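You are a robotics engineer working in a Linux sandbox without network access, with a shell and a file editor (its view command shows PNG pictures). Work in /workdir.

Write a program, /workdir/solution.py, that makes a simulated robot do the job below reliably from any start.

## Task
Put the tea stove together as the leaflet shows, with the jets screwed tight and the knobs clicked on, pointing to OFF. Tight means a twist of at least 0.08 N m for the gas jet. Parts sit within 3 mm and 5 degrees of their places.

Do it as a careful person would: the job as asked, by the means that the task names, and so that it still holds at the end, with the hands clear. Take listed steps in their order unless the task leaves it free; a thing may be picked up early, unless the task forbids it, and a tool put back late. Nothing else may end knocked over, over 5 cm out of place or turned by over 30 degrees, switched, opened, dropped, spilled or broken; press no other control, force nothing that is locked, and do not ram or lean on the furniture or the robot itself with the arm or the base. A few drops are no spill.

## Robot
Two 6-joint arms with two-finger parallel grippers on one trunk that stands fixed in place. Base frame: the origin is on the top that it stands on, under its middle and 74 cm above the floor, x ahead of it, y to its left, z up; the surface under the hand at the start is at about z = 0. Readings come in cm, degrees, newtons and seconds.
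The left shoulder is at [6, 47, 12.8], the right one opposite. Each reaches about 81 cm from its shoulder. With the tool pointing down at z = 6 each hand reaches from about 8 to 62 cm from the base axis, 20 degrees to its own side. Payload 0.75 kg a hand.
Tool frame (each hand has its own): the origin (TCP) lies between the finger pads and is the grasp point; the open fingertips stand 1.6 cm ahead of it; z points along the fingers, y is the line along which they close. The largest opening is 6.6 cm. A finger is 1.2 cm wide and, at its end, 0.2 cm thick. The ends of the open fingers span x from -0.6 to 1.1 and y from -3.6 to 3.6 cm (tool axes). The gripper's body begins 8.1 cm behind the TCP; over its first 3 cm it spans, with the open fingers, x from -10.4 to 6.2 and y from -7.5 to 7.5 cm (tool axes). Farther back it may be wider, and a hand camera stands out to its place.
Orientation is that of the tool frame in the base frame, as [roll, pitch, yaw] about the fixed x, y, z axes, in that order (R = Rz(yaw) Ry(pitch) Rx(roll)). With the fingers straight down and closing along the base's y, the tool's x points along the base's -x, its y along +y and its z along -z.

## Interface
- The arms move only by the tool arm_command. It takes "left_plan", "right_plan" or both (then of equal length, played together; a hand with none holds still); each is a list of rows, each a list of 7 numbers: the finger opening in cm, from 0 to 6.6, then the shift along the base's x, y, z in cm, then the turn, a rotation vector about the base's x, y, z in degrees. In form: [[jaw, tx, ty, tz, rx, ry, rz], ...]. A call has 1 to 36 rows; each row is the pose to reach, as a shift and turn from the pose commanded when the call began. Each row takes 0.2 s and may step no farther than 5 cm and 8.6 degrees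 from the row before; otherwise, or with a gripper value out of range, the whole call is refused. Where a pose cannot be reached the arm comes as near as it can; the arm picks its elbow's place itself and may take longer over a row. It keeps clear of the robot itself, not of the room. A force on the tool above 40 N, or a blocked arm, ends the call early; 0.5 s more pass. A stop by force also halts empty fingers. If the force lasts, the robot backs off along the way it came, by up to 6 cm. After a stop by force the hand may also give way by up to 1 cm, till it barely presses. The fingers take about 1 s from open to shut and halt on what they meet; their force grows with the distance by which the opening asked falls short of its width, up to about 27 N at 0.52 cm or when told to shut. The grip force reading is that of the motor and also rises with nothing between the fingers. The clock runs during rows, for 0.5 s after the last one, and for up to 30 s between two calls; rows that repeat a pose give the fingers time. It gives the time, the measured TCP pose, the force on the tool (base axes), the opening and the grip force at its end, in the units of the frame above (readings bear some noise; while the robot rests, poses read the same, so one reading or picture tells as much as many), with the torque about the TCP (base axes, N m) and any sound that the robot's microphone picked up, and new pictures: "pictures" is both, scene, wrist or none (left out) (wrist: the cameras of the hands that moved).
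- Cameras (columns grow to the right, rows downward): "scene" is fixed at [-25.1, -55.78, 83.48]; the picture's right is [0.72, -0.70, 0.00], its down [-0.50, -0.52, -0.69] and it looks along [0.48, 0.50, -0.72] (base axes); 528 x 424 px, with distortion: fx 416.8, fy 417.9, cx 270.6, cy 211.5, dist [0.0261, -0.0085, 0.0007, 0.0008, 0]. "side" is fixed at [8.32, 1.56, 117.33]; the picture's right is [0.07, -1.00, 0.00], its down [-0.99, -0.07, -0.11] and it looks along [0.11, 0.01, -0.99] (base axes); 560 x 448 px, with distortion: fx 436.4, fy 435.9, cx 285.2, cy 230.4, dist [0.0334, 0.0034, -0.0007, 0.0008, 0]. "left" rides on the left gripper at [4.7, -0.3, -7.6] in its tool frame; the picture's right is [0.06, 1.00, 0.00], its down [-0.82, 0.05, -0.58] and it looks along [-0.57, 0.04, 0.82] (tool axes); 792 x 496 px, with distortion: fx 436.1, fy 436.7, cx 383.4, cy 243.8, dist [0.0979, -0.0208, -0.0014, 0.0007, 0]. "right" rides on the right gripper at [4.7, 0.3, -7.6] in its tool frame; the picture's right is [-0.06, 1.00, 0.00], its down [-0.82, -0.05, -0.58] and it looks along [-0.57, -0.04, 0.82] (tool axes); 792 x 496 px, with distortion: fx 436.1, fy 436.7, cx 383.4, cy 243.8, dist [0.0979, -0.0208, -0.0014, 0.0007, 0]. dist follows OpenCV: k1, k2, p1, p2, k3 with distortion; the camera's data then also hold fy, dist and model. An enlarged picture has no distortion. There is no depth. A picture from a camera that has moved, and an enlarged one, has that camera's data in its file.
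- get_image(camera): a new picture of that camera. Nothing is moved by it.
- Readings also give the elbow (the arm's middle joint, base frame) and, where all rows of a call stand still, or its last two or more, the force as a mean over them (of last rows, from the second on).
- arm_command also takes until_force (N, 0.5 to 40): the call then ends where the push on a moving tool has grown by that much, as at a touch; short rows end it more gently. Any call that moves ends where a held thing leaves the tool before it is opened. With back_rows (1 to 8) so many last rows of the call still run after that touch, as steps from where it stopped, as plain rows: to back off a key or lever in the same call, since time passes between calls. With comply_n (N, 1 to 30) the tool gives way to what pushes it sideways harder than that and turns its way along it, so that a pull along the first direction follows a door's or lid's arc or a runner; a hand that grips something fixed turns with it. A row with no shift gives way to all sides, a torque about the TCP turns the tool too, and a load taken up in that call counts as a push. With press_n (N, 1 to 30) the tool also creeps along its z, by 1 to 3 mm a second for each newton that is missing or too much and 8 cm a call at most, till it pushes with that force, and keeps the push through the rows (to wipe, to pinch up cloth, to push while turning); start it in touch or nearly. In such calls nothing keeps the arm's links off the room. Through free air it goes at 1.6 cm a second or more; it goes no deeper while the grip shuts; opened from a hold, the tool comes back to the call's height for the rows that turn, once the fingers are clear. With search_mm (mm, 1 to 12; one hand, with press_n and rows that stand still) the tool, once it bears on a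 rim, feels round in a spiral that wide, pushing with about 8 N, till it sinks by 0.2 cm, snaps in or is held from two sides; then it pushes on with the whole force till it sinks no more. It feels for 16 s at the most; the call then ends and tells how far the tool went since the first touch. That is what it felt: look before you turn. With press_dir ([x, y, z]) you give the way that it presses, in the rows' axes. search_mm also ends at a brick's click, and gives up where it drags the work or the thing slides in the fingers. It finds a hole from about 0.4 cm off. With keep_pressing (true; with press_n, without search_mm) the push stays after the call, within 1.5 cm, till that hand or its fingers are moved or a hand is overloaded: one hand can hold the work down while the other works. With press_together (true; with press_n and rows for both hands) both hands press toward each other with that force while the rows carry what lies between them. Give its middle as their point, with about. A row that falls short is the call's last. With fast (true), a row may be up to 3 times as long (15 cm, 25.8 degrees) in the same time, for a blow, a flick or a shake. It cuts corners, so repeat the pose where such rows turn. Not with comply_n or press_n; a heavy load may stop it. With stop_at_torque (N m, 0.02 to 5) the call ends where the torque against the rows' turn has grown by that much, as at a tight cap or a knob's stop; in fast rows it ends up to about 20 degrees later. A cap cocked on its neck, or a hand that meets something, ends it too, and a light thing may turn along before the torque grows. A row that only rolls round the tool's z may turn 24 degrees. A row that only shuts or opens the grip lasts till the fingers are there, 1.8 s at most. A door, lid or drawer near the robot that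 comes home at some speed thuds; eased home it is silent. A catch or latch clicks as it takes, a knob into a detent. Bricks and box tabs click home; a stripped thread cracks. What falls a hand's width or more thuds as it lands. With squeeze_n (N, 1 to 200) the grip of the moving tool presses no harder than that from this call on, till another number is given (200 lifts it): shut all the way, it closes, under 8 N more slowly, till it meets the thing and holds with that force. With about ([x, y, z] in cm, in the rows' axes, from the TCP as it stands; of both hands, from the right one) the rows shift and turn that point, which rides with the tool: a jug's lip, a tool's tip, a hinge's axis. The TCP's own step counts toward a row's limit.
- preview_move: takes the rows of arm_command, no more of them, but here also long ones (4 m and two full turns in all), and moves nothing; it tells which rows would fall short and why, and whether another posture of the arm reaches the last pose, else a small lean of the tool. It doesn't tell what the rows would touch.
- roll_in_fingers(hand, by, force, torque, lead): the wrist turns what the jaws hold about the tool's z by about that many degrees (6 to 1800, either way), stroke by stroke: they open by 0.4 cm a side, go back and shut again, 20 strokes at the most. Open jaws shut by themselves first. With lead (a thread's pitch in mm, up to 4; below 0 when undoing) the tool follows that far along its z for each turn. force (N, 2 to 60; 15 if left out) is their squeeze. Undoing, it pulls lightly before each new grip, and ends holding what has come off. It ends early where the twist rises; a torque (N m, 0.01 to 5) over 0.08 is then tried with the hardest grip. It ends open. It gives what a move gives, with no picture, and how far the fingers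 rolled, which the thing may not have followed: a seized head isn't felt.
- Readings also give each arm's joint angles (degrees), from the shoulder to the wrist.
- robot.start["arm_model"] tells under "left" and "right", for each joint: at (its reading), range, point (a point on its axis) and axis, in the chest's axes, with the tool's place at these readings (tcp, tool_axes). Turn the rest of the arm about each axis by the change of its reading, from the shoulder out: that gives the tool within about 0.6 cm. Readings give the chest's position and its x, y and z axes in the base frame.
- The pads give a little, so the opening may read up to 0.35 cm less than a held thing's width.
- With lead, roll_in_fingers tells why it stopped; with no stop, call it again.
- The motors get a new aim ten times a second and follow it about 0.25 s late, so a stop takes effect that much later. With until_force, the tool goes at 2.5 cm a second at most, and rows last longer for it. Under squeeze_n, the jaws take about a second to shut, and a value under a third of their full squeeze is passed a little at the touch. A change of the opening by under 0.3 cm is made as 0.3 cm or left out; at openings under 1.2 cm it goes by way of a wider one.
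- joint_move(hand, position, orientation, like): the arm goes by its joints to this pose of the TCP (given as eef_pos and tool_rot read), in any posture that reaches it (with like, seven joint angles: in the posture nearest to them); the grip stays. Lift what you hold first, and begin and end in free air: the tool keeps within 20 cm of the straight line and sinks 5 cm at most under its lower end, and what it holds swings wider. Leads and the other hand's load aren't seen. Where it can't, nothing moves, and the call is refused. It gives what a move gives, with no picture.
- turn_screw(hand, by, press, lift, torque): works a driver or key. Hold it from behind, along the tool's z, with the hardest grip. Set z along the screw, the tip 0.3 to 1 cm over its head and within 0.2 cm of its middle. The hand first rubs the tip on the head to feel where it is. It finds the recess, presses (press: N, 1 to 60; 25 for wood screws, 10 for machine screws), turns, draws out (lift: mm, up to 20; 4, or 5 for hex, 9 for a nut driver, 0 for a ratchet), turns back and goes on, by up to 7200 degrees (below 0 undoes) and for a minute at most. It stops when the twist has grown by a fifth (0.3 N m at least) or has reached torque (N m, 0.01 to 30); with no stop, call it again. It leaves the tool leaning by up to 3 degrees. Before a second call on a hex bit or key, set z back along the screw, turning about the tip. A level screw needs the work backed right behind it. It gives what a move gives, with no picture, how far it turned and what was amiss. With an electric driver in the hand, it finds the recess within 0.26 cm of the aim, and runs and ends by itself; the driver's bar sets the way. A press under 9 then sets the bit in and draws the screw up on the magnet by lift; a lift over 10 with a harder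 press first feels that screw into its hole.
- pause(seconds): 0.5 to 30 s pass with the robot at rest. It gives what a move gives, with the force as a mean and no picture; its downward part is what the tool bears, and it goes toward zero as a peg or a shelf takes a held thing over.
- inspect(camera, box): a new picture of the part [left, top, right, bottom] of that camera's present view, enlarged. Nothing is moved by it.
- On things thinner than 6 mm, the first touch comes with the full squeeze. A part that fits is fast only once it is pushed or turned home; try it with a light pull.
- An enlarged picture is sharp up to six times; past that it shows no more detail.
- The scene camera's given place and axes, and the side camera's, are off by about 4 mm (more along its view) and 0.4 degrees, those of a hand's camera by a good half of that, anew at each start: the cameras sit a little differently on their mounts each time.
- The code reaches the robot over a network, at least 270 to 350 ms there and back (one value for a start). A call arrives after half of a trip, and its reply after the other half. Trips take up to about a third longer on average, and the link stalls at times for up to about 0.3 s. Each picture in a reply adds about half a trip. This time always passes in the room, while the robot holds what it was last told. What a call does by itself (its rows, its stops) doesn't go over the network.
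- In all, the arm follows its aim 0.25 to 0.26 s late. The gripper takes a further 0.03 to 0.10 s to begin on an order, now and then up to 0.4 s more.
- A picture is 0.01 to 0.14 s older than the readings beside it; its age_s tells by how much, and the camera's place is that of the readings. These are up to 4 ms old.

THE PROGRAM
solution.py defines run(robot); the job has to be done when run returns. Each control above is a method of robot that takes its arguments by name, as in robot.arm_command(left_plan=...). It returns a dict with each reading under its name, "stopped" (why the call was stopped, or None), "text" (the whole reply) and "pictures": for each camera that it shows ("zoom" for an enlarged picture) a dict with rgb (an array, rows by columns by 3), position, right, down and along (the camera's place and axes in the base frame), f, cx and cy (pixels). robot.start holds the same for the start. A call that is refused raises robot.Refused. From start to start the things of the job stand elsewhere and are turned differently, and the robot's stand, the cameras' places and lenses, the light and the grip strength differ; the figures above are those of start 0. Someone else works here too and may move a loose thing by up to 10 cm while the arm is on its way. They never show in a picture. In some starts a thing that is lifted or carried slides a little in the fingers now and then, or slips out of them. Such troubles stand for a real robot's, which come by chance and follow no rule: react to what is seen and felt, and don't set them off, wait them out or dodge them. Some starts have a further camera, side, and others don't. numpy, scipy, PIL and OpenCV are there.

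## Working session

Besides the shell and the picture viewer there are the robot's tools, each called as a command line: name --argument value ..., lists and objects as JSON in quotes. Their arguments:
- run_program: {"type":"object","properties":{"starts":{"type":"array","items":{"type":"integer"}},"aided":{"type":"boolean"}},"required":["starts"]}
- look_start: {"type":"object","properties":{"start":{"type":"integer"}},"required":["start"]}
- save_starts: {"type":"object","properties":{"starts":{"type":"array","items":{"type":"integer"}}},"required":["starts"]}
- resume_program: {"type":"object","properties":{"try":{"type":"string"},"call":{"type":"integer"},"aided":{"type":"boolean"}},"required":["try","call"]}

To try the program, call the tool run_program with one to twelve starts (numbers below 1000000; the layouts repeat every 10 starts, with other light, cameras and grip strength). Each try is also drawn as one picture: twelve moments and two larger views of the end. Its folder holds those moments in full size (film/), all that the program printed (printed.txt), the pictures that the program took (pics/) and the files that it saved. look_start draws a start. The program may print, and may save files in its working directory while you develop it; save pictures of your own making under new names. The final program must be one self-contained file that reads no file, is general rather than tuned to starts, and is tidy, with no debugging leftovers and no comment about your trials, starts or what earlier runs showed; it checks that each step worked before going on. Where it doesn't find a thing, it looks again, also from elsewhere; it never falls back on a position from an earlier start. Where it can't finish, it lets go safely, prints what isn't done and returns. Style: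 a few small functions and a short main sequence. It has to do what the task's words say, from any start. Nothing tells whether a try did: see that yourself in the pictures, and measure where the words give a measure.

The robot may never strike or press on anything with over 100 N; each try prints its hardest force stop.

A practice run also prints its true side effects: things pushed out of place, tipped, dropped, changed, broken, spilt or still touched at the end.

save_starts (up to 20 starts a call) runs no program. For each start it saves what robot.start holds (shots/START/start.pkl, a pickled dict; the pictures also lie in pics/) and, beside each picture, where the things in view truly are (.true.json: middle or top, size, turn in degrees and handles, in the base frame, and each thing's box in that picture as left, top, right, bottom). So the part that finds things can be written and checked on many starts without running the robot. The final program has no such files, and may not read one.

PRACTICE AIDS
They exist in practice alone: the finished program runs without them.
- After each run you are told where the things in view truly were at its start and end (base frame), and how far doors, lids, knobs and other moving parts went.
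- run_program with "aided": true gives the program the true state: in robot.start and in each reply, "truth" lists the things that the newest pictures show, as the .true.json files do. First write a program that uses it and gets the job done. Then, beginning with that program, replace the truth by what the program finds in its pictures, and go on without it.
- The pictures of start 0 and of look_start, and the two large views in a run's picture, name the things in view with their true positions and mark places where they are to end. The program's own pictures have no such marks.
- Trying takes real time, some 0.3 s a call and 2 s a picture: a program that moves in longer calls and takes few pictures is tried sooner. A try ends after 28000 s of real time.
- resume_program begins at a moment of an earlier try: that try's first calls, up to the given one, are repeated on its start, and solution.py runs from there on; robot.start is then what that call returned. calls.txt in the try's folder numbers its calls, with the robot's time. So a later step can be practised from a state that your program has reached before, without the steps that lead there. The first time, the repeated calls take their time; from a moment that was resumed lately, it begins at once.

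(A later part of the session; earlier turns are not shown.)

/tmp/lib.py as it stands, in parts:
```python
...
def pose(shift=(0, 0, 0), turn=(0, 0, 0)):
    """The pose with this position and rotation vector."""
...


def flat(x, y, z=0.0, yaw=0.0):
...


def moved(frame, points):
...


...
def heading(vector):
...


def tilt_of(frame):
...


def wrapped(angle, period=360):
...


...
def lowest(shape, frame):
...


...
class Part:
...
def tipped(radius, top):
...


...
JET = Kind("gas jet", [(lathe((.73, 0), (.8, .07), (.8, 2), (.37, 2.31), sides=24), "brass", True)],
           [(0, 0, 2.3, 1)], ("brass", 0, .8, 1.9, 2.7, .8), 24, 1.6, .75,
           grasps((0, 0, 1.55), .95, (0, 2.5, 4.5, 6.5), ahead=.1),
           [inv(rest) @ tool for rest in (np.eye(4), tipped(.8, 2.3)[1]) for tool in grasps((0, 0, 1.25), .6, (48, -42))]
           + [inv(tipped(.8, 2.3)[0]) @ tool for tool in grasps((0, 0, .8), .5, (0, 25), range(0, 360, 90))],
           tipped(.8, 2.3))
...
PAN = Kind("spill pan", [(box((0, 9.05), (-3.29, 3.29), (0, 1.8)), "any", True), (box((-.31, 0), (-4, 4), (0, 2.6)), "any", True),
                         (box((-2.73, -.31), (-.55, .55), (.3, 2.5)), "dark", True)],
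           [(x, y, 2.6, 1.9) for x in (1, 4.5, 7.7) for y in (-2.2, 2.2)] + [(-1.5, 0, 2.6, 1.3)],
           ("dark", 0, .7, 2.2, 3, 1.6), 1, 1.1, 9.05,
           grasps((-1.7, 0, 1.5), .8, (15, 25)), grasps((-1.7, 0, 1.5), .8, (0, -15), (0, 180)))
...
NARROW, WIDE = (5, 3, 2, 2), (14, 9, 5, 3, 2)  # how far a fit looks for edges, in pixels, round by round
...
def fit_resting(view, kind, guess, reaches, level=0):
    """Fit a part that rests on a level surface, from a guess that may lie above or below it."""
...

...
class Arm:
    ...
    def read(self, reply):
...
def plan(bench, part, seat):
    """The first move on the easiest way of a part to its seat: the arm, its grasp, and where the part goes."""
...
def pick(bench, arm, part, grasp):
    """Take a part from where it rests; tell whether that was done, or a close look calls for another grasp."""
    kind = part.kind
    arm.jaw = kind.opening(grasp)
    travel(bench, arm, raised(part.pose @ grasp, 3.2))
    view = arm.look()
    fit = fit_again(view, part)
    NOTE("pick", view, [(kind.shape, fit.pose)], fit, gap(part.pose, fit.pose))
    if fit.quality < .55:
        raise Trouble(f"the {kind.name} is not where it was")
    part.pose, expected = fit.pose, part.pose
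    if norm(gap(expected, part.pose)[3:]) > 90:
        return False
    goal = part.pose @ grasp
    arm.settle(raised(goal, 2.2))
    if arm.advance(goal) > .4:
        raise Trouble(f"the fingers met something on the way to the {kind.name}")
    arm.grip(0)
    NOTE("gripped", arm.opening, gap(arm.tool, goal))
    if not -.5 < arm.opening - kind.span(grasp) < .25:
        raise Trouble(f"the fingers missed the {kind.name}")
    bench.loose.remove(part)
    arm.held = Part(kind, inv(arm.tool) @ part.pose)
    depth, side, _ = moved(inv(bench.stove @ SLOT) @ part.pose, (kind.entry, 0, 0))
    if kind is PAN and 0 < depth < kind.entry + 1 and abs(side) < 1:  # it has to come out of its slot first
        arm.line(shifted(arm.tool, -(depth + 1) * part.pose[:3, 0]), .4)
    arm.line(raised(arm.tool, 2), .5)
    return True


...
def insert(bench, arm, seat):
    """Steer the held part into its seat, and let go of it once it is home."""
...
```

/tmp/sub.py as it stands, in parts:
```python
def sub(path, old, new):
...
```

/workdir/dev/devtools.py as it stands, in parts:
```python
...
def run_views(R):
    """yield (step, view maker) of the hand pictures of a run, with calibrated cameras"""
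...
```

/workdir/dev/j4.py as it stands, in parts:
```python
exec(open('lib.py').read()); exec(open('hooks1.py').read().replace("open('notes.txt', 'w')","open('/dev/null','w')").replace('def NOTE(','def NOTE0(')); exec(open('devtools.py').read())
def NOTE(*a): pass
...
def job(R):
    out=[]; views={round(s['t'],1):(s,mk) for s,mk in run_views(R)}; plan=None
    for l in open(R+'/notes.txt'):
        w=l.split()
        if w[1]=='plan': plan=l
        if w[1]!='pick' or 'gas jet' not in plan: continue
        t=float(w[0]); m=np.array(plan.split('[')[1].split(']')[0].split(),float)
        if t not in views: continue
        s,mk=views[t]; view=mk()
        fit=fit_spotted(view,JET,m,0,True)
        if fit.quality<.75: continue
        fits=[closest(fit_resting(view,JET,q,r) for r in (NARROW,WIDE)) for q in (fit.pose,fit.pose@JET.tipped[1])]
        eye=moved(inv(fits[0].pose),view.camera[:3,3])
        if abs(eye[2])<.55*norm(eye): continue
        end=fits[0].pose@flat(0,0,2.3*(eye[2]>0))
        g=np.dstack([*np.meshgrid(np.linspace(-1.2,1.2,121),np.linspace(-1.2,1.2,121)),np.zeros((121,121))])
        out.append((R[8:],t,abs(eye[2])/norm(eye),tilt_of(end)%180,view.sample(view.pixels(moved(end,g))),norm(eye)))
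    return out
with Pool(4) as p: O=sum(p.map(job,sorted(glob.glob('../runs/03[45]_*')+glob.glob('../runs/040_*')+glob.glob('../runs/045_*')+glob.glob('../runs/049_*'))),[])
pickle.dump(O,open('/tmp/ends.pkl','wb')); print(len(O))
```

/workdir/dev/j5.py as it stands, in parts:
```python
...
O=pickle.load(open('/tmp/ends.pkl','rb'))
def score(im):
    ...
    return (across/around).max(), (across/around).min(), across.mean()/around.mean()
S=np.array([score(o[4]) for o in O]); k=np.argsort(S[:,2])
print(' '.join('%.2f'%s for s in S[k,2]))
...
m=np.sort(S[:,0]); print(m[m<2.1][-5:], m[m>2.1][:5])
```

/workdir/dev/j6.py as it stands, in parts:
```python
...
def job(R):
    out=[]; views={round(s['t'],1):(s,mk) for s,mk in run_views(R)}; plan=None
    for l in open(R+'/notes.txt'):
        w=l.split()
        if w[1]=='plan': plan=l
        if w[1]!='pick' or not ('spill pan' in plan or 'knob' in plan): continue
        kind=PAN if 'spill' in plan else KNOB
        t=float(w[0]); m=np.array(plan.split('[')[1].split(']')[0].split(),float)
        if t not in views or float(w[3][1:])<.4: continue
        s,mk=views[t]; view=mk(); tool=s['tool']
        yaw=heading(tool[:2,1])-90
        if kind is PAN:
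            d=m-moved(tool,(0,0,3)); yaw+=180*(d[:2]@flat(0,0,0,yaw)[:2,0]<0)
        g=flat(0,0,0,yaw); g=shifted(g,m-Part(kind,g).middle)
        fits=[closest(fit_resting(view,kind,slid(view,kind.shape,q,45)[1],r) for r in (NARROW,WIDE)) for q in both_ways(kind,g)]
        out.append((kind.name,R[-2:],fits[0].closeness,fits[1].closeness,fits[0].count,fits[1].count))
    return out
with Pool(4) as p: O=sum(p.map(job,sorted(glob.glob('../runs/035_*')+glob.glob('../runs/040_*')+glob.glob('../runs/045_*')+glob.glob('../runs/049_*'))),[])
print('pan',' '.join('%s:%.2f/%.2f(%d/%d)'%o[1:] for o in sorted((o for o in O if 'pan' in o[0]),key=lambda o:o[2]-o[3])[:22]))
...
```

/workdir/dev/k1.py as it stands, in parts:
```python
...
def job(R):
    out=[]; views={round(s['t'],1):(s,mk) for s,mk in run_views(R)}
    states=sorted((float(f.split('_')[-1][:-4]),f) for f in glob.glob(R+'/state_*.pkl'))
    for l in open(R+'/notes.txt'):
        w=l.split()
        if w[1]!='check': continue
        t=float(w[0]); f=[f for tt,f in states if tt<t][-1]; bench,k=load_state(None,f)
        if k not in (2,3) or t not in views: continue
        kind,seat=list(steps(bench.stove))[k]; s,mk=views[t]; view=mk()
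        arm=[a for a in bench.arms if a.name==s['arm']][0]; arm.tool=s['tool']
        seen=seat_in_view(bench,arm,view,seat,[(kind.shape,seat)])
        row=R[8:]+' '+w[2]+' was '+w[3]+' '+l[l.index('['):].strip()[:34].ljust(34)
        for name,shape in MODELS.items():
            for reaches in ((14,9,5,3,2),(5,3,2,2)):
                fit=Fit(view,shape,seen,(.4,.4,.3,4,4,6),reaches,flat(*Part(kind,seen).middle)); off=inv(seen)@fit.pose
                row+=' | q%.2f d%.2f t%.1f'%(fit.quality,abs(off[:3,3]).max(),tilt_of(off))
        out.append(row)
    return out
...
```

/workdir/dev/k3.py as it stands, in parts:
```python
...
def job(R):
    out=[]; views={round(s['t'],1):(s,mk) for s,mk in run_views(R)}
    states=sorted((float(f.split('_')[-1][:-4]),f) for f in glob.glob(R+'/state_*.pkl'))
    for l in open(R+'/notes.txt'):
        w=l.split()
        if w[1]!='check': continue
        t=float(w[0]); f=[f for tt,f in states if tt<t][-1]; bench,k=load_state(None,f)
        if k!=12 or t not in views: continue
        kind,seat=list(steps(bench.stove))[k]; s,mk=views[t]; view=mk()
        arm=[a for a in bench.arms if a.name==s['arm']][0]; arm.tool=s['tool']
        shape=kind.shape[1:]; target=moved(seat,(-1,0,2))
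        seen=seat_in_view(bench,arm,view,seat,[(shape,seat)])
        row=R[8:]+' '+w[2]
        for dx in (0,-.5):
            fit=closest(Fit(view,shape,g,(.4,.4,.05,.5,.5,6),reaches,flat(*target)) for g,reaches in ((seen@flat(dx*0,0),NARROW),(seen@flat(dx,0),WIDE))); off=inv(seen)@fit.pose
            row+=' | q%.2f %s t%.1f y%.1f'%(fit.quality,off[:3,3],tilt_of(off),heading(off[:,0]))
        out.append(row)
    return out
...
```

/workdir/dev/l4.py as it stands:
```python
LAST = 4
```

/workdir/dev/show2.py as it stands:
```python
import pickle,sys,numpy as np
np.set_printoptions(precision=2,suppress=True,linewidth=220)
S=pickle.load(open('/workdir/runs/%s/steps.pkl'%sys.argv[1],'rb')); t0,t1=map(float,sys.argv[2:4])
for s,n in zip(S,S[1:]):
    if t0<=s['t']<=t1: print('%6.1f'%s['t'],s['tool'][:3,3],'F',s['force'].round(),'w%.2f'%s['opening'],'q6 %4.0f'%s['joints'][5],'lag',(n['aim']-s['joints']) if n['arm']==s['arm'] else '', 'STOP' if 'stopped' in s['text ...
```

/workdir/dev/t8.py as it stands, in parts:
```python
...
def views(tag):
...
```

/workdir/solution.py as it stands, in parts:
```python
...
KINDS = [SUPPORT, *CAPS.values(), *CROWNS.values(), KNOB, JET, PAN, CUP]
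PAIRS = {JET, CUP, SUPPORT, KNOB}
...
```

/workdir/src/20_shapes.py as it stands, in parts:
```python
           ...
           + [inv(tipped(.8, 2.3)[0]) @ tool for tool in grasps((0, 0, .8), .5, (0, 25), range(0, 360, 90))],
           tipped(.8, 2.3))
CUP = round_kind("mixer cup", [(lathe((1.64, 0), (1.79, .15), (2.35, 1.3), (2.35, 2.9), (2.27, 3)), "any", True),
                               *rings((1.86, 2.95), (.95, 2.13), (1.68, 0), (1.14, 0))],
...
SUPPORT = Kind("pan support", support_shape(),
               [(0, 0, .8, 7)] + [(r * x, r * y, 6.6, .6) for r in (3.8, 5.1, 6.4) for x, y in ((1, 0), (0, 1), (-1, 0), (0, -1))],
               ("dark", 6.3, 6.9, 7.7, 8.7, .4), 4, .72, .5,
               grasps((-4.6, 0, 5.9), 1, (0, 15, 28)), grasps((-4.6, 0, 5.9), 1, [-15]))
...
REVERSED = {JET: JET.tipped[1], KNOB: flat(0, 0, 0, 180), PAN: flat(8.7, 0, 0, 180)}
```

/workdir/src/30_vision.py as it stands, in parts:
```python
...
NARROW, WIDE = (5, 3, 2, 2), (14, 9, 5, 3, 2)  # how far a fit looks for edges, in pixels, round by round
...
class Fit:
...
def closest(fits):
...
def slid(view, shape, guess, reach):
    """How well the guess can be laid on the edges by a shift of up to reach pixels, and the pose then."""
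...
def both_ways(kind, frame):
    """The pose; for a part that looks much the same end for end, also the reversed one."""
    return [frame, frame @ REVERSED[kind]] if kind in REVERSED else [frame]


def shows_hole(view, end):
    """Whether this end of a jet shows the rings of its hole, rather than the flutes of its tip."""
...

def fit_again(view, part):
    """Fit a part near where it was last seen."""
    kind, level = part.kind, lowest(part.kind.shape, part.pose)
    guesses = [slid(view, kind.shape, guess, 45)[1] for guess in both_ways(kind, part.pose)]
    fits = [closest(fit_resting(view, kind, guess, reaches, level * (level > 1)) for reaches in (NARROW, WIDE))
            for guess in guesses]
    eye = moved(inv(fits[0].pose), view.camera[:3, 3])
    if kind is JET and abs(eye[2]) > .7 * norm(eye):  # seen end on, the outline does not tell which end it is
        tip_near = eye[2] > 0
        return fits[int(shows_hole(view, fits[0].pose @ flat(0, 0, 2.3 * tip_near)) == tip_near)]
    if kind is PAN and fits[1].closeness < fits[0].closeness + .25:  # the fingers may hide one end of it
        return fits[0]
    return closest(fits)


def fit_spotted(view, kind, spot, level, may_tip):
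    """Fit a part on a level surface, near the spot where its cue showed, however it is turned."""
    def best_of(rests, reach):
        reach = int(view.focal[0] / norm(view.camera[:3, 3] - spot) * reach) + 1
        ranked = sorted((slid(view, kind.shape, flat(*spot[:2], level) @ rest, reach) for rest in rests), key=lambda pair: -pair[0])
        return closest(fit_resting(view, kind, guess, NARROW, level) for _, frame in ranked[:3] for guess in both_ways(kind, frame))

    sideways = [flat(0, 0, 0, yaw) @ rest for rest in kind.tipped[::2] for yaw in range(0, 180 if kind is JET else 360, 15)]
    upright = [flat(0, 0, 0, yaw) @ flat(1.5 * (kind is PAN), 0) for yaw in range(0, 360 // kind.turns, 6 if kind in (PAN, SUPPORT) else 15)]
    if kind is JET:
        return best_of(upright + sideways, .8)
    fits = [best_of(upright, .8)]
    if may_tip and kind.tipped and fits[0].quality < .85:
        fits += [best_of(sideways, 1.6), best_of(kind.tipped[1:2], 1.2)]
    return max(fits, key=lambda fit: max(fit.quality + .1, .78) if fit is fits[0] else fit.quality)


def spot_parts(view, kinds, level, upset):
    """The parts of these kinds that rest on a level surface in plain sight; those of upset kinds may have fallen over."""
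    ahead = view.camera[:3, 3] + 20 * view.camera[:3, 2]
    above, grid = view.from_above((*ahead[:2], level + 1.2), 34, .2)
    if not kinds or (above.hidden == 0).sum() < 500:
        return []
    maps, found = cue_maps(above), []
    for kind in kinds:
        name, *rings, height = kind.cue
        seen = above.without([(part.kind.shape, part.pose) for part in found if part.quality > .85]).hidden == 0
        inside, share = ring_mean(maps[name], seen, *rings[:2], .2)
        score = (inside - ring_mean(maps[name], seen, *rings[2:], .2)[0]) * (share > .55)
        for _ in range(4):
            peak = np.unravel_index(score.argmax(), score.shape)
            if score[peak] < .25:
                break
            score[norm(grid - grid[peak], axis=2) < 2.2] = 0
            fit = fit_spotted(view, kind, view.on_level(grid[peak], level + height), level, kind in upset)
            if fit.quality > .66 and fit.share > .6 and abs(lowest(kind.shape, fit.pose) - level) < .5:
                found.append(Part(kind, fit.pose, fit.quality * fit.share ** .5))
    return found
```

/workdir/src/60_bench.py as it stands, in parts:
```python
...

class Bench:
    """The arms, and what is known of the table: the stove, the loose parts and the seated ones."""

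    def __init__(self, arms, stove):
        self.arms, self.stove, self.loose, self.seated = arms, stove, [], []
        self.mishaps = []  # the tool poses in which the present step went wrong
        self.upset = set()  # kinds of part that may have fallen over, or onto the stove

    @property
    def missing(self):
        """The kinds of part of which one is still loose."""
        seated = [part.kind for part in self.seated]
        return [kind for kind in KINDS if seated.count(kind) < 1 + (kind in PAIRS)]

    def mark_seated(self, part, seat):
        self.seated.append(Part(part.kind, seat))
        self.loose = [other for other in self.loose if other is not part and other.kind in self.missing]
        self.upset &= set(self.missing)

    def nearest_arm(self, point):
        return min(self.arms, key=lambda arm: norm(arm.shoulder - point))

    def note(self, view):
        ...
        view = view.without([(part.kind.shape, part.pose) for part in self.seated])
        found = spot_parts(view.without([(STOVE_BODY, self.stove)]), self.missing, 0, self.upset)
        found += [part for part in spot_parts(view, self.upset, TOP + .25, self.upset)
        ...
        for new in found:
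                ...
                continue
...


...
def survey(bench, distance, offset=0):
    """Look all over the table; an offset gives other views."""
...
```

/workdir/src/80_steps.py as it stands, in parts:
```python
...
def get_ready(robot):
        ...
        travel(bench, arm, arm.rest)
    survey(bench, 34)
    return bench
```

```bash
cd /workdir; R=runs/050_start63; ls $R/n0*.jpg | head -12 | tr '\n' ' '; python3 mont.py /tmp/m.png 3 520 $R/n003_seen.jpg $R/n006_held.jpg $R/n007_pick.jpg $R/n008_held.jpg $R/n009_pick.jpg $R/n010_seen.jpg; python3 dev/show2.py 050_start63 768 816 | cut -c1-170 | head -40
```

```text
runs/050_start63/n001_seen.jpg runs/050_start63/n002_pick.jpg runs/050_start63/n003_seen.jpg runs/050_start63/n004_pick.jpg runs/050_start63/n005_pick.jpg runs/050_start63/n006_held.jpg runs/050_start63/n007_pick.jpg runs/050_start63/n008_held.jpg runs/050_start63/n009_pick.jpg runs/050_start63/n010_seen.jpg runs/050_start63/n011_pick.jpg runs/050_start63/n012_held.jpg  768.2 [ 11.81 -19.97   1.47] F [-0. -1.  5.] w1.43 q6  -31 lag [ 0.06 -0.23 -0.11 -0.2  -0.14 -0.3 ] 
 770.1 [ 11.65 -19.78   3.59] F [ 1.  2. -8.] w1.43 q6  -35 lag [-0.03 -1.06 -0.47 -0.11  0.16 -0.04] 
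 775.4 [ 12.   -20.06   4.09] F [ 2. 10. -2.] w1.43 q6  -22 lag [-0.05 -1.31  0.24  0.3  -0.41  0.51] 
 780.7 [ 12.17 -20.08   4.79] F [1. 0. 3.] w1.43 q6   87 lag [ 0.26 -0.3   0.26 -0.7   0.09  0.39] 
 784.3 [ 12.29 -19.98   5.18] F [ 3. -7. -0.] w1.43 q6  147 lag [ 0.14 -0.24 -0.62  0.08  0.49  0.06] 
 785.4 [ 12.28 -19.98   5.18] F [ 3. -3. -0.] w1.43 q6  147 lag [ 0.13 -0.28 -0.56  0.01  0.43  0.03] 
 786.5 [ 12.35 -20.13   5.22] F [ 1. -2. -6.] w1.43 q6  147 lag [-0.21 -1.08 -0.68  0.01  0.27  0.03] 
 787.8 [ 12.35 -20.11   5.26] F [ 1. -2. -7.] w1.43 q6  147 lag [-0.2  -1.07 -0.59 -0.05  0.17 -0.  ] 
 789.0 [ 12.61 -20.04   3.89] F [-2.  1.  4.] w1.43 q6  149 lag [-0.01 -0.14  0.09 -0.38 -0.05  0.03] 
 790.0 [ 12.52 -20.08   3.65] F [ 0. -3.  2.] w1.43 q6  149 lag [ 0.18 -0.37 -0.44 -0.03  0.15  0.1 ] 
 791.1 [ 12.49 -20.02   3.83] F [ 1.  0. -8.] w1.43 q6  149 lag [-0.15 -1.08 -0.93  0.2   0.4  -0.39] 
 792.1 [ 12.43 -19.96   3.53] F [-0. -1.  2.] w1.43 q6  149 lag [-0.22  0.05 -0.24 -0.49 -0.07  0.07] 
 793.1 [ 12.44 -19.93   3.23] F [-2.  1.  4.] w1.43 q6  150 lag [-0.33 -0.12  0.19 -0.64 -0.27 -0.22] 
 794.2 [ 12.64 -20.     3.04] F [-1.  1.  4.] w1.43 q6  150 lag [-0.16  0.02 -0.02 -0.29 -0.02 -0.04] 
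 795.2 [ 12.6  -20.01   2.74] F [-1.  2.  1.] w1.43 q6  150 lag [ 0.16 -0.19 -0.09 -0.18  0.04  0.16] 
 796.2 [ 12.55 -20.03   2.58] F [ 2. -3.  3.] w1.43 q6  150 lag [ 0.25 -0.2  -0.12 -0.3  -0.26  0.53] 
 797.3 [ 12.47 -19.87   2.46] F [-1.  2.  3.] w1.43 q6  151 lag [ 0.27 -0.01  0.08 -0.59  0.06  0.69] 
 798.3 [ 12.45 -19.86   2.34] F [ 1. -2.  9.] w1.43 q6  151 lag [ 0.   -0.21 -0.46  0.    0.    0.  ] 
 799.4 [ 12.45 -19.86   2.34] F [ 0. -3.  3.] w1.43 q6  151 lag [ 0.   -0.21 -0.46  0.    0.    0.  ] 
 801.0 [ 12.44 -19.84   2.33] F [ 1. -6.  1.] w2.94 q6  151 lag [-0.01 -0.26 -0.42 -0.   -0.   -0.  ] 
 803.1 [ 12.34 -19.76   5.8 ] F [ 0. -1. -8.] w2.94 q6  145 lag [-0.14 -1.39 -0.48 -0.19  0.09 -0.18] 
 804.6 [ 12.34 -19.82   7.05] F [ 1. -0. -8.] w2.94 q6  142 lag [-0.18 -1.17 -0.63 -0.19  0.12 -0.13] 
 809.9 [ 12.91 -19.79   7.07] F [-3. -7. -2.] w2.94 q6   17 lag [ 0.1  -0.16 -0.63 -0.17  0.06  0.04] 
 812.4 [ 13.06 -19.82   6.97] F [-2. -6. -1.] w2.94 q6   -9 lag [ 0.05 -0.21 -0.73 -0.01  0.18 -0.17] 
 813.4 [ 13.06 -19.8    6.98] F [-1. -6. -0.] w2.94 q6   -9 lag [ 0.04 -0.23 -0.68 -0.01  0.15 -0.18] 
 814.6 [ 12.84 -19.85   5.54] F [1. 3. 4.] w2.94 q6   -9 lag [-0.17 -0.03  0.    0.38 -0.34 -0.46] 
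```

View /tmp/m.png

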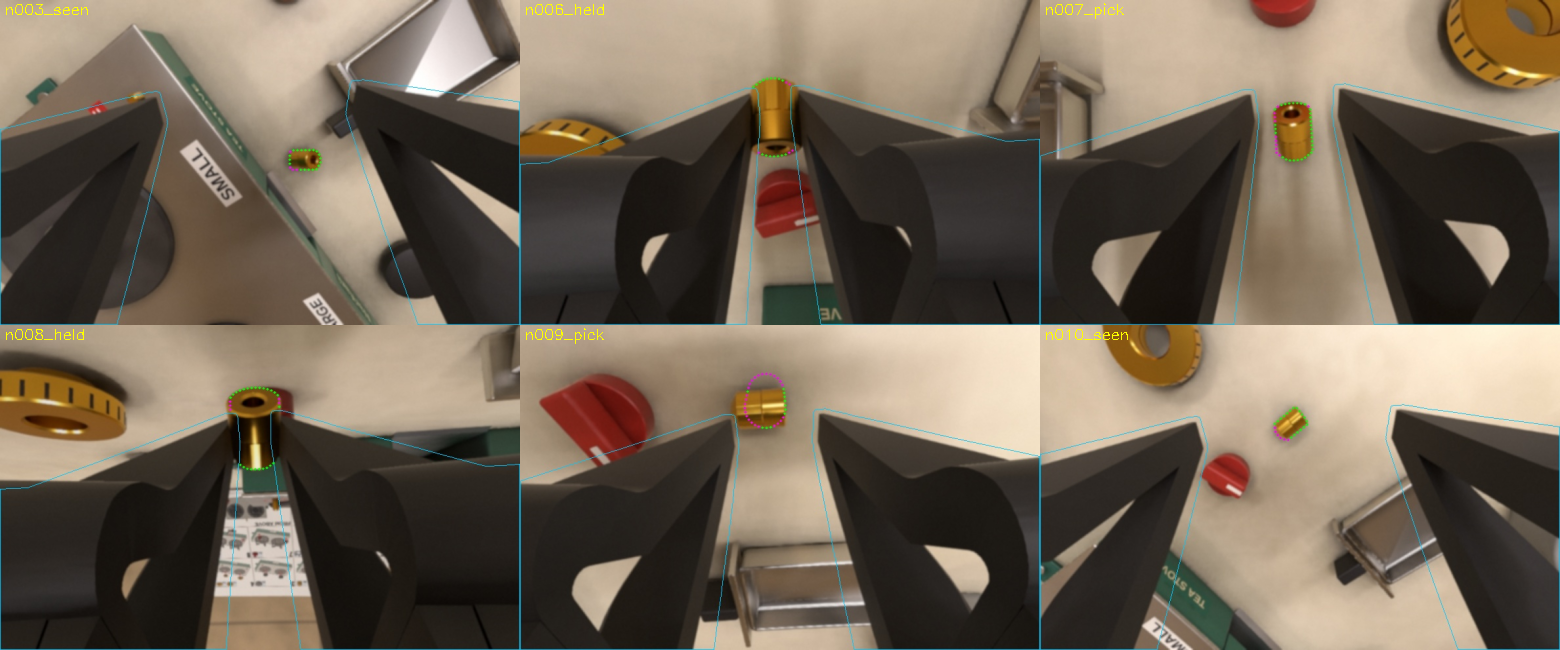

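```bash
cd /workdir/dev; cat > j7.py <<'EOF'
exec(open('lib.py').read()); exec(open('hooks1.py').read().replace("open('notes.txt', 'w')","open('/dev/null','w')").replace('def NOTE(','def NOTE0(')); exec(open('devtools.py').read())
def NOTE(*a): pass
A=flat(20.1,-9.6,0,-177); B=flat(15.5,-7.1,0,-178)
for s,mk in list(run_views('../runs/050_start63'))[:16]:
    v=mk(); print('%.0f'%s['t'],s['tool'][:3,3],*('q%.2f n%d %s |'%(f.quality,f.count,f.pose[:2,3]) for f in (fit_resting(v,PAN,g,WIDE) for g in (A,B))))
EOF
python3 j7.py 2>&1 | tail -16
sed -e 's/if abs(eye\[2\])<.55\*norm(eye): continue/if not .15*norm(eye)<abs(eye[2])<.85*norm(eye): continue/' -e "s#+glob.glob('../runs/049_\*')#+glob.glob('../runs/049_*')+glob.glob('../runs/050_*')#" -e 's/fit.quality<.75/fit.quality<.7/' j4.py > j4b.py; python3 j4b.py; cat > j5b.py <<'EOF'
exec(open('j5.py').read().split('S=np.array')[0])
S=np.array([score(o[4]) for o in O]); C=np.array([o[2] for o in O])
print(np.histogram(C,np.arange(.1,.95,.1))[0])
k=np.argsort(S[:,0]); sel=[i for i in k if C[i]>.3]; sel=sel[::max(1,len(sel)//72+1)] if len(sel)>72 else sel; T=[]
for i in sel:
    im=np.clip(O[i][4][:,:,::-1],0,255).astype(np.uint8).copy(); cv2.putText(im,'%.2f'%(S[i,0]),(2,12),0,.42,(255,0,0)); cv2.putText(im,'c%.2f'%(O[i][2]),(2,116),0,.42,(255,0,0)); T.append(im)
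while len(T)%12: T.append(0*T[0])
cv2.imwrite('/tmp/m.png',np.vstack([np.hstack(T[i:i+12]) for i in range(0,len(T),12)]))
EOF
python3 j5b.py
```

```text
620 [ 26.43 -14.    14.09] q0.75 n80 [20.13 -9.39] | q0.16 n55 [15.61 -7.29] |
634 [ 26.2  -14.3    5.04] q0.79 n39 [20.27 -9.28] | q0.09 n13 [15.37 -7.11] |
676 [ 25.83 -14.95  14.25] q0.92 n74 [20.2  -9.52] | q0.10 n34 [15.54 -7.08] |
688 [25.79 -7.96  5.16] q0.05 n38 [19.95 -9.53] | q0.79 n35 [15.2  -6.88] |
696 [25.63 -8.22  5.07] q0.20 n68 [19.91 -9.09] | q0.79 n57 [15.14 -7.02] |
726 [ 13.25 -19.95   5.17] q0.00 n37 [20.1 -9.6] | q0.79 n48 [15.48 -7.1 ] |
757 [ 11.9  -20.12   4.72] q0.00 n29 [20.1 -9.6] | q0.82 n32 [15.24 -7.16] |
788 [ 12.35 -20.11   5.26] q0.17 n82 [19.32 -9.83] | q0.93 n32 [15.17 -7.07] |
816 [ 12.78 -19.92   5.43] q0.31 n65 [19.99 -9.54] | q0.84 n77 [15.33 -6.95] |
831 [ 12.51 -20.16  14.5 ] q0.12 n112 [20.25 -9.05] | q0.88 n72 [15.28 -7.08] |
841 [ 13.58 -19.89   5.1 ] q0.01 n38 [20.43 -9.66] | q0.90 n40 [15.45 -7.07] |
864 [ 33.48 -44.21   5.06] q0.00 n0 [20.1 -9.6] | q0.00 n0 [15.5 -7.1] |
888 [ 34.37 -44.76   4.42] q0.00 n0 [20.1 -9.6] | q0.00 n0 [15.5 -7.1] |
920 [ 37.24 -44.86   5.42] q0.00 n0 [20.1 -9.6] | q0.00 n0 [15.5 -7.1] |
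950 [ 37.2  -44.17   5.33] q0.00 n0 [20.1 -9.6] | q0.00 n0 [15.5 -7.1] |
970 [ 41.7  -13.34  12.49] q0.00 n0 [20.1 -9.6] | q0.00 n0 [15.5 -7.1] |
108
[ 0 47 20 21  0  0  0 20]
```

View /tmp/m.png

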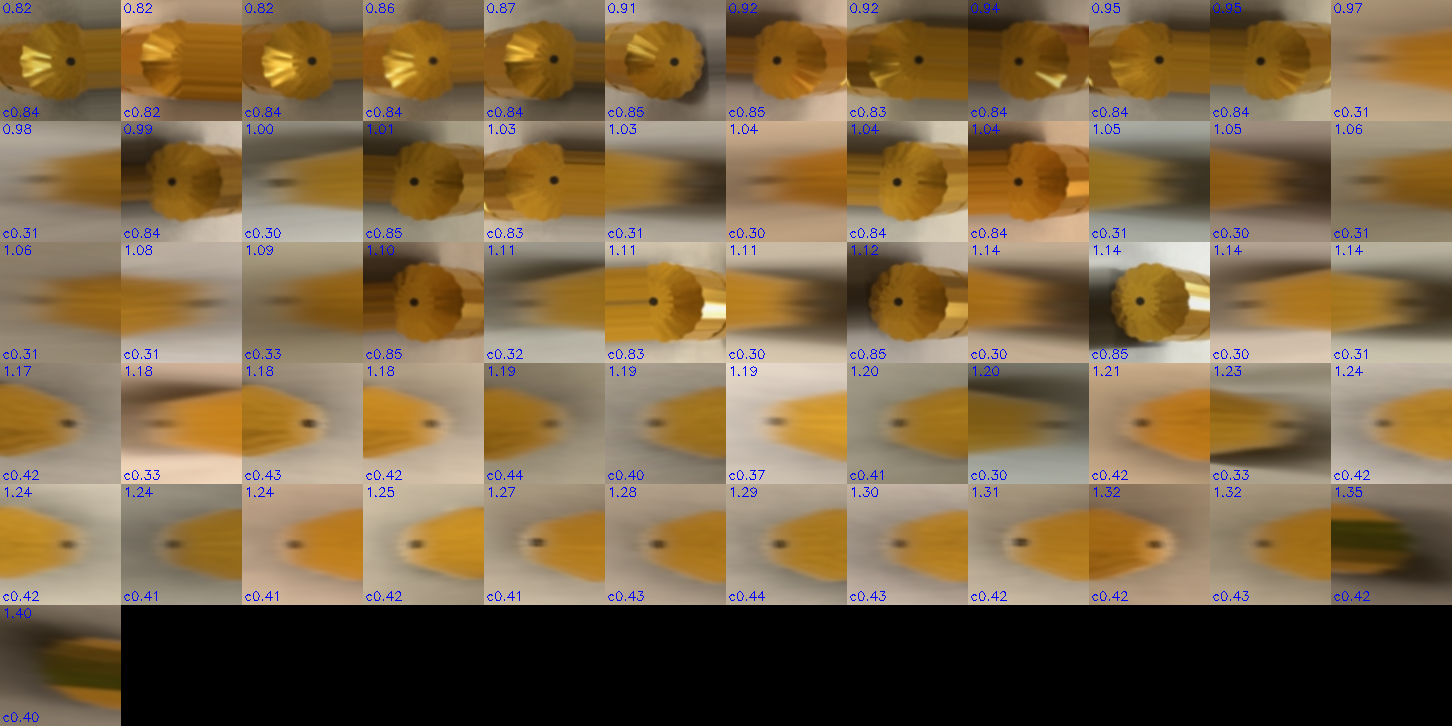

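```bash
cd /workdir/dev; python3 - <<'EOF'
s=open('j4b.py').read()
s=s.replace("end=fits[0].pose@flat(0,0,2.3*(eye[2]>0))","end=fits[int(eye[2]>0)].pose").replace("fit.quality<.7","fit.quality<.6").replace(".15*norm(eye)<abs(eye[2])<.85*norm(eye)",".15*norm(eye)<abs(eye[2])<1.1*norm(eye)")
s=s.replace("norm(eye)))\n","fits[int(eye[2]>0)].closeness-fits[int(eye[2]<=0)].closeness))\n")
open('j4b.py','w').write(s)
EOF
python3 j4b.py; cat > j5b.py <<'EOF'
exec(open('j5.py').read().split('S=np.array')[0])
S=np.array([score(o[4]) for o in O]); C=np.array([o[2] for o in O]); D=np.array([o[5] for o in O])
print('steep',np.sort(S[C>.7,0])[(np.sort(S[C>.7,0])>1.6)].round(2))
k=np.argsort(-S[:,0]); sel=[i for i in k if C[i]<.7][:24]+[i for i in np.argsort(-D) if C[i]<.7][:24]; T=[]
for i in sel:
    im=np.clip(O[i][4][:,:,::-1],0,255).astype(np.uint8).copy(); cv2.putText(im,'%.2f d%.2f'%(S[i,0],D[i]),(2,12),0,.42,(255,0,0)); cv2.putText(im,'c%.2f %s'%(O[i][2],O[i][0][1:3]+'_'+O[i][0][-2:]),(2,116),0,.42,(255,0,0)); T.append(im)
while len(T)%12: T.append(0*T[0])
cv2.imwrite('/tmp/m.png',np.vstack([np.hstack(T[i:i+12]) for i in range(0,len(T),12)]))
EOF
python3 j5b.py
```

```text
313
steep [2.75 2.76 2.81 2.89 2.92 2.94 2.94 2.94 2.98 2.98 2.99 3.   3.03 3.06
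 3.06 3.07 3.07 3.11 3.12 3.16 3.2  3.23 3.29 3.34 3.57 3.58 3.72 3.74
 4.1  4.2  6.4 ]
```

View /tmp/m.png

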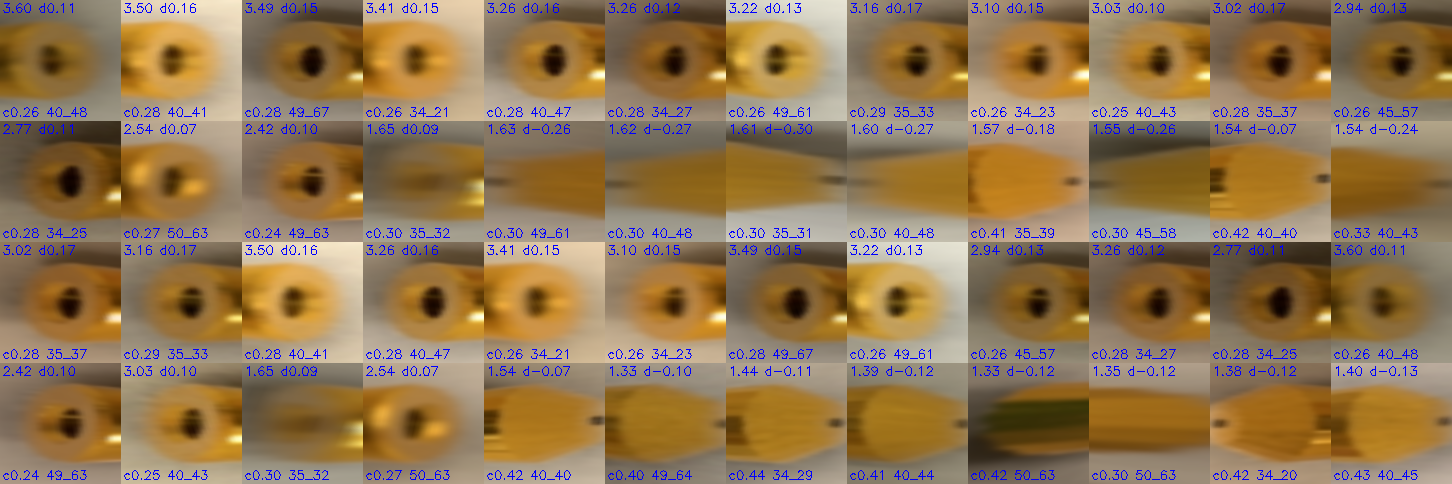

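```bash
cd /workdir; python3 - <<'EOF'
import sys; sys.path.insert(0,'/tmp')
from sub import sub
s=open('src/30_vision.py').read()
a=s.index('def fit_again('); b=s.index('def fit_spotted('); c=s.index('def spot_parts(')
new='''def fit_again(view, part):
    """Fit a part near where it was last seen."""
    def fit_both_ways(frame):
        guesses = [slid(view, kind.shape, guess, 45)[1] for guess in both_ways(kind, frame)]
        return [closest(fit_resting(view, kind, guess, reaches, level) for reaches in (NARROW, WIDE)) for guess in guesses]

    kind, level = part.kind, lowest(part.kind.shape, part.pose)
    level = level if level > 1 else 0
    fits = fit_both_ways(part.pose)
    if kind is PAN:  # the fingers may hide one end of it
        return fits[int(fits[1].closeness > fits[0].closeness + .25)]
    if kind is JET and closest(fits).quality < .85:  # it may stand where it seemed to lie, or have fallen over
        others = fit_both_ways(fit_spotted(view, kind, part.middle, level, True).pose)
        fits = others if closest(others).closeness > closest(fits).closeness + .05 else fits
    eye = moved(inv(fits[0].pose), view.camera[:3, 3])
    if kind is JET and abs(eye[2]) > .55 * norm(eye):  # seen end on, the outline does not tell which end it is
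        foot_near, tip_near = fits if eye[2] < 0 else fits[::-1]
        return foot_near if shows_hole(view, foot_near.pose) else tip_near
    return closest(fits)


'''
s=s[:a]+s[b:c]+new+s[c:]
open('src/30_vision.py','w').write(s)
sub('src/30_vision.py','return best_of(upright + sideways, .8)','return closest([best_of(upright[:1], .8), best_of(sideways, .8)])')
sub('src/70_skills.py','[3:]) > 90:','[3:]) > 45:')
EOF
./build.sh dev/hooks1.py dev/l4.py; cd dev; cat > j8.py <<'EOF'
exec(open('lib.py').read()); exec(open('hooks1.py').read().replace("open('notes.txt', 'w')","open('/dev/null','w')").replace('def NOTE(','def NOTE0(')); exec(open('devtools.py').read())
def NOTE(*a): pass
from multiprocessing import Pool
def job(R):
    out=[]; views={round(s['t'],1):(s,mk) for s,mk in run_views(R)}; plan=None; L=open(R+'/notes.txt').readlines()
    for i,l in enumerate(L):
        w=l.split()
        if w[1]=='plan': plan=l
        if w[1]!='pick' or 'gas jet' not in plan: continue
        t=float(w[0]); m=np.array(plan.split('[')[1].split(']')[0].split(),float)
        if t not in views: continue
        s,mk=views[t]; view=mk(); res=[]
        for start in (flat(m[0],m[1],0), flat(m[0],m[1],0,heading(s['tool'][:2,1]))@JET.tipped[0], flat(m[0],m[1],0,heading(s['tool'][:2,1])+90)@JET.tipped[0]):
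            f=fit_again(view,Part(JET,start)); res.append((f.quality,f.pose[:3,2]))
        same=all(r[1]@res[0][1]>.9 for r in res); stand=abs(res[0][1][2])>.7
        if not same or res[0][1][2]<-.7 or stand!=(m[2]>.98): out.append('%s %.0f was %s z%.1f: '%(R[8:],t,w[3],m[2])+' '.join('q%.2f %s'%(q,z.round(1)) for q,z in res))
        else: out.append('')
    return out
with Pool(4) as p: O=sum(p.map(job,sorted(glob.glob('../runs/045_*')+glob.glob('../runs/049_*')+glob.glob('../runs/050_*'))),[])
print(len(O)); print('\n'.join(o for o in O if o))
EOF
python3 j8.py | cut -c1-150
```

```text
141
045_start50 445 was q0.89 z1.0: q0.89 [-0.  0.  1.] q0.89 [-0.  0.  1.] q0.89 [-0.  0.  1.]
045_start51 338 was q0.00 z0.7: q0.00 [0. 0. 1.] q0.00 [-0.2  1.   0. ] q0.00 [-1.  -0.2  0. ]
045_start52 728 was q0.92 z1.0: q0.92 [-0.  0.  1.] q0.89 [ 0. -0.  1.] q0.89 [0. 0. 1.]
045_start53 344 was q0.00 z0.7: q0.00 [ 0.  0. -1.] q0.00 [0.6 0.8 0. ] q0.00 [-0.8  0.6  0. ]
045_start54 453 was q0.92 z0.9: q0.89 [0. 0. 1.] q0.89 [0. 0. 1.] q0.89 [0. 0. 1.]
049_start62 618 was q0.00 z0.6: q0.00 [0. 0. 1.] q0.00 [-1.  -0.3  0. ] q0.00 [ 0.3 -1.   0. ]
049_start63 682 was q0.94 z1.1: q0.94 [-0.  0. -1.] q0.97 [-0.  0. -1.] q0.97 [-0.  0. -1.]
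049_start63 817 was q0.95 z1.1: q0.92 [-0.  0. -1.] q0.92 [ 0.  0. -1.] q0.92 [-0.  0. -1.]
049_start63 957 was q0.95 z1.1: q0.92 [ 0.  0. -1.] q0.95 [ 0. -0. -1.] q0.92 [ 0. -0. -1.]
049_start63 1087 was q1.00 z1.1: q0.87 [ 0. -0. -1.] q0.87 [ 0. -0. -1.] q0.87 [ 0. -0. -1.]
049_start63 1232 was q0.95 z1.1: q0.89 [ 0. -0. -1.] q0.89 [ 0. -0. -1.] q0.87 [ 0. -0. -1.]
049_start63 1373 was q1.00 z1.1: q0.87 [ 0.  0. -1.] q0.84 [ 0. -0. -1.] q0.87 [ 0. -0. -1.]
049_start63 1500 was q0.95 z1.1: q0.92 [ 0. -0. -1.] q0.92 [ 0. -0. -1.] q0.89 [ 0. -0. -1.]
049_start63 1834 was q0.95 z1.1: q0.95 [-0.  0. -1.] q0.97 [-0.  0. -1.] q0.97 [-0.  0. -1.]
049_start63 1979 was q1.00 z1.1: q0.97 [-0.  0. -1.] q0.97 [-0.  0. -1.] q0.97 [-0.  0. -1.]
049_start63 2105 was q1.00 z1.1: q0.97 [-0.  0. -1.] q0.97 [-0.  0. -1.] q0.97 [-0.  0. -1.]
049_start63 2240 was q0.97 z1.1: q0.97 [-0.  0. -1.] q0.97 [-0.  0. -1.] q0.97 [-0.  0. -1.]
049_start66 460 was q0.92 z0.9: q0.97 [-0.  0.  1.] q0.92 [-0.  0.  1.] q0.92 [-0.  0.  1.]
050_start63 816 was q0.27 z1.2: q1.00 [1. 0. 0.] q1.00 [1. 0. 0.] q1.00 [1. 0. 0.]
```

```bash
cd /workdir/dev; python3 crop.py ../runs/050_start63 675.6,25.8,-8,0.8 688.1,25.8,-8,0.8 695.8,25.8,-8,0.8 $(grep -m1 "held #6" ../runs/050_start63/notes.txt | awk '{print $1}'),0,0,-1 757.0,13,-20,0.8 $(grep -m1 "held #8" ../runs/050_start63/notes.txt | awk '{print $1}'),0,0,-1 816.1,13,-20,0.8 841.1,13.5,-19.9,0.8
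```

```text
(no output)
```

View /tmp/m.png

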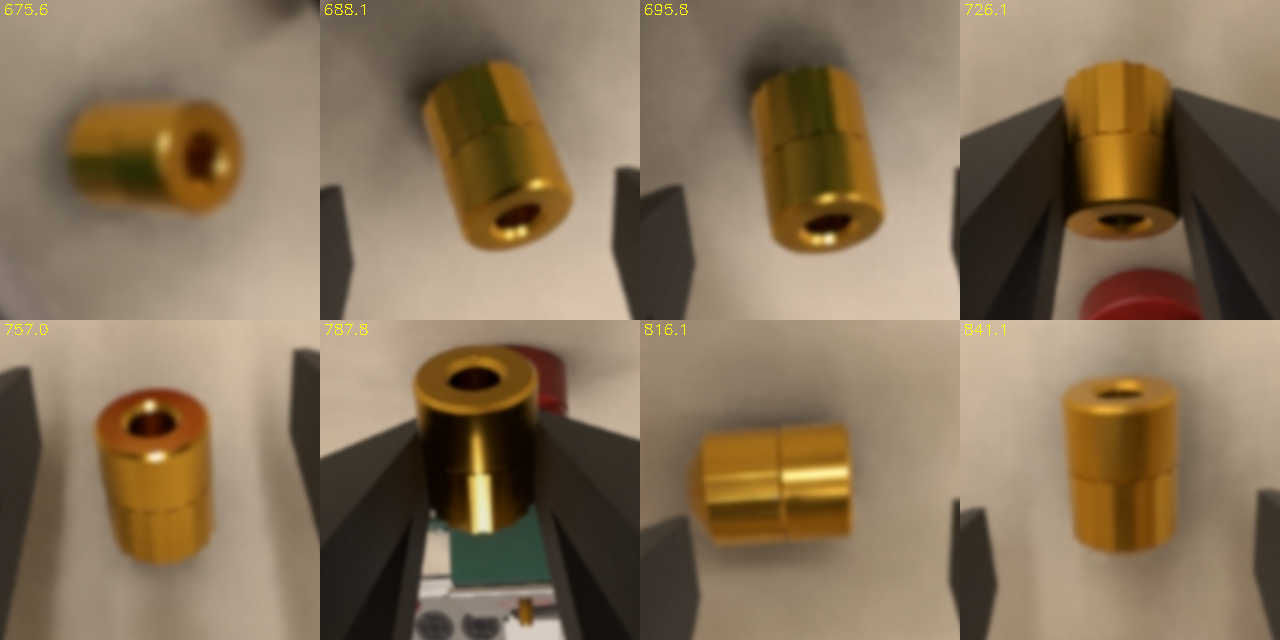

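```bash
cd /workdir; python3 - <<'EOF'
import sys; sys.path.insert(0,'/tmp')
from sub import sub
s=open('src/30_vision.py').read()
a=s.index('    sideways = [flat(0, 0, 0, yaw) @ rest for rest in kind.tipped[::2]'); b=s.index('def fit_again(')
s=s[:a]+'''    yaws = range(0, 360 // kind.turns, 6 if kind in (PAN, SUPPORT) else 15)
    fits = [best_of([flat(0, 0, 0, yaw) @ flat(1.5 * (kind is PAN), 0) for yaw in yaws], .8)]
    if kind is JET or may_tip and fits[0].quality < .85:
        for rest in kind.tipped if may_tip else kind.tipped[:1]:
            yaws = range(0, 360, 15) if tilt_of(rest) < 175 else [0]
            fits.append(best_of([flat(0, 0, 0, yaw) @ rest for yaw in yaws], .8 if kind is JET else 1.6))
    if kind is JET:
        return closest(fits)
    return max(fits, key=lambda fit: max(fit.quality + .1, .78) if fit is fits[0] else fit.quality)


'''+s[b:]
open('src/30_vision.py','w').write(s)
sub('src/30_vision.py','''    return [frame, frame @ REVERSED[kind]] if kind in REVERSED else [frame]''','''    aslant = abs(wrapped(tilt_of(frame), 90)) > 20
    return [frame, frame @ REVERSED[kind]] if kind in REVERSED and not aslant else [frame]''')
sub('src/30_vision.py','if kind is JET and abs(eye[2]) > .55 * norm(eye):  # seen end on, the outline does not tell which end it is','if kind is JET and len(fits) == 2 and abs(eye[2]) > .55 * norm(eye):  # end on, its outline is the same either way')
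sub('src/30_vision.py','''    if kind is PAN:  # the fingers may hide one end of it
        return fits[int(fits[1].closeness > fits[0].closeness + .25)]''','''    if kind is PAN:  # the fingers may hide one end of it
        return fits[-1] if fits[-1].closeness > fits[0].closeness + .25 else fits[0]''')
sub('src/20_shapes.py','''           tipped(.8, 2.3))
''','''           (*tipped(.8, 2.3), pose((-.67, 0, 2.09), (0, 144, 0))))
''')
EOF
./build.sh dev/hooks1.py dev/l4.py; cd dev; python3 j8.py | cut -c1-150 | grep -v 049_start63; python3 f4.py 2>&1 | tail -14 | cut -c1-200
```

```text
141
045_start50 445 was q0.89 z1.0: q0.89 [-0.  0.  1.] q0.89 [-0.  0.  1.] q0.89 [-0.  0.  1.]
045_start51 338 was q0.00 z0.7: q0.00 [0. 0. 1.] q0.00 [-0.2  1.   0. ] q0.00 [-1.  -0.2  0. ]
045_start52 728 was q0.92 z1.0: q0.92 [-0.  0.  1.] q0.89 [ 0. -0.  1.] q0.89 [0. 0. 1.]
045_start53 344 was q0.00 z0.7: q0.00 [ 0.  0. -1.] q0.00 [0.6 0.8 0. ] q0.00 [-0.8  0.6  0. ]
045_start54 453 was q0.92 z0.9: q0.89 [0. 0. 1.] q0.92 [0. 0. 1.] q0.89 [0. 0. 1.]
049_start62 618 was q0.00 z0.6: q0.00 [0. 0. 1.] q0.00 [-1.  -0.3  0. ] q0.00 [ 0.3 -1.   0. ]
049_start66 460 was q0.92 z0.9: q0.97 [-0.  0.  1.] q0.92 [-0.  0.  1.] q0.92 [-0.  0.  1.]
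050_start63 688 was q0.73 z0.8: q1.00 [ 0.6 -0.1 -0.8] q1.00 [ 0.6 -0.1 -0.8] q1.00 [ 0.6 -0.1 -0.8]
050_start63 696 was q0.77 z0.8: q1.00 [ 0.6 -0.1 -0.8] q1.00 [ 0.6 -0.1 -0.8] q1.00 [ 0.6 -0.1 -0.8]
050_start63 757 was q0.78 z0.7: q0.93 [-0.6 -0.  -0.8] q0.93 [-0.6 -0.  -0.8] q0.93 [-0.6 -0.  -0.8]
050_start63 816 was q0.27 z1.2: q1.00 [1. 0. 0.] q1.00 [1. 0. 0.] q1.00 [1. 0. 0.]
1170.2
   spot [15.96 20.13  2.3 ] q0.39 s1.00 [16.47 20.65  1.49] t0
1281.6
   spot [16.21 22.27  2.3 ] q0.93 s1.00 [16.26 20.38  2.14] t64
   spot [16.02 18.23  2.3 ] q0.93 s1.00 [16.26 20.38  2.14] t64
1392.6
   spot [16.44 20.58  2.3 ] q0.90 s1.00 [16.24 20.39  2.13] t64
1434.4
   spot [16.42 20.48  2.3 ] q0.44 s1.00 [16.21 20.85  1.49] t0
1577.2
1615.2
   spot [16.75 20.31  2.3 ] q0.41 s1.00 [16.68 20.3   1.49] t0
1622.5
   spot [16.4 20.5  2.3] q0.50 s1.00 [16.65 20.79  1.51] t0
```

```bash
cd /workdir; python3 - <<'EOF'
import sys; sys.path.insert(0,'/tmp')
from sub import sub
sub('src/60_bench.py','''    @property
    def missing(self):
        """The kinds of part of which one is still loose."""
        seated = [part.kind for part in self.seated]
        return [kind for kind in KINDS if seated.count(kind) < 1 + (kind in PAIRS)]

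''','')
sub('src/60_bench.py','''class Bench:''','''def lacking(parts):
    """The kinds of which the stove has more than are among these parts."""
    return [kind for kind in KINDS if sum(part.kind is kind for part in parts) < 1 + (kind in PAIRS)]


class Bench:''')
sub('src/60_bench.py','other.kind in self.missing]','other.kind in lacking(self.seated)]')
sub('src/60_bench.py','set(self.missing)','set(lacking(self.seated))')
sub('src/60_bench.py','self.missing, 0, self.upset','lacking(self.seated), 0, self.upset')
sub('src/80_steps.py','''    survey(bench, 34)
''','''    survey(bench, 34)
    if lacking(bench.loose):
        survey(bench, 29, 2)
''')
EOF
./build.sh dev/hooks1.py dev/l4.py; sed -i 's/LAST = 4/LAST = 2/' solution.py; awk '$2>650 && $2<668' runs/050_start63/calls.txt
```

```text
350 650.4 s arm_command
351 651.4 s arm_command
352 653.2 s arm_command
353 655.1 s arm_command
354 657.3 s arm_command
355 658.9 s arm_command
356 661.0 s arm_command
357 662.8 s arm_command
358 664.9 s arm_command
```

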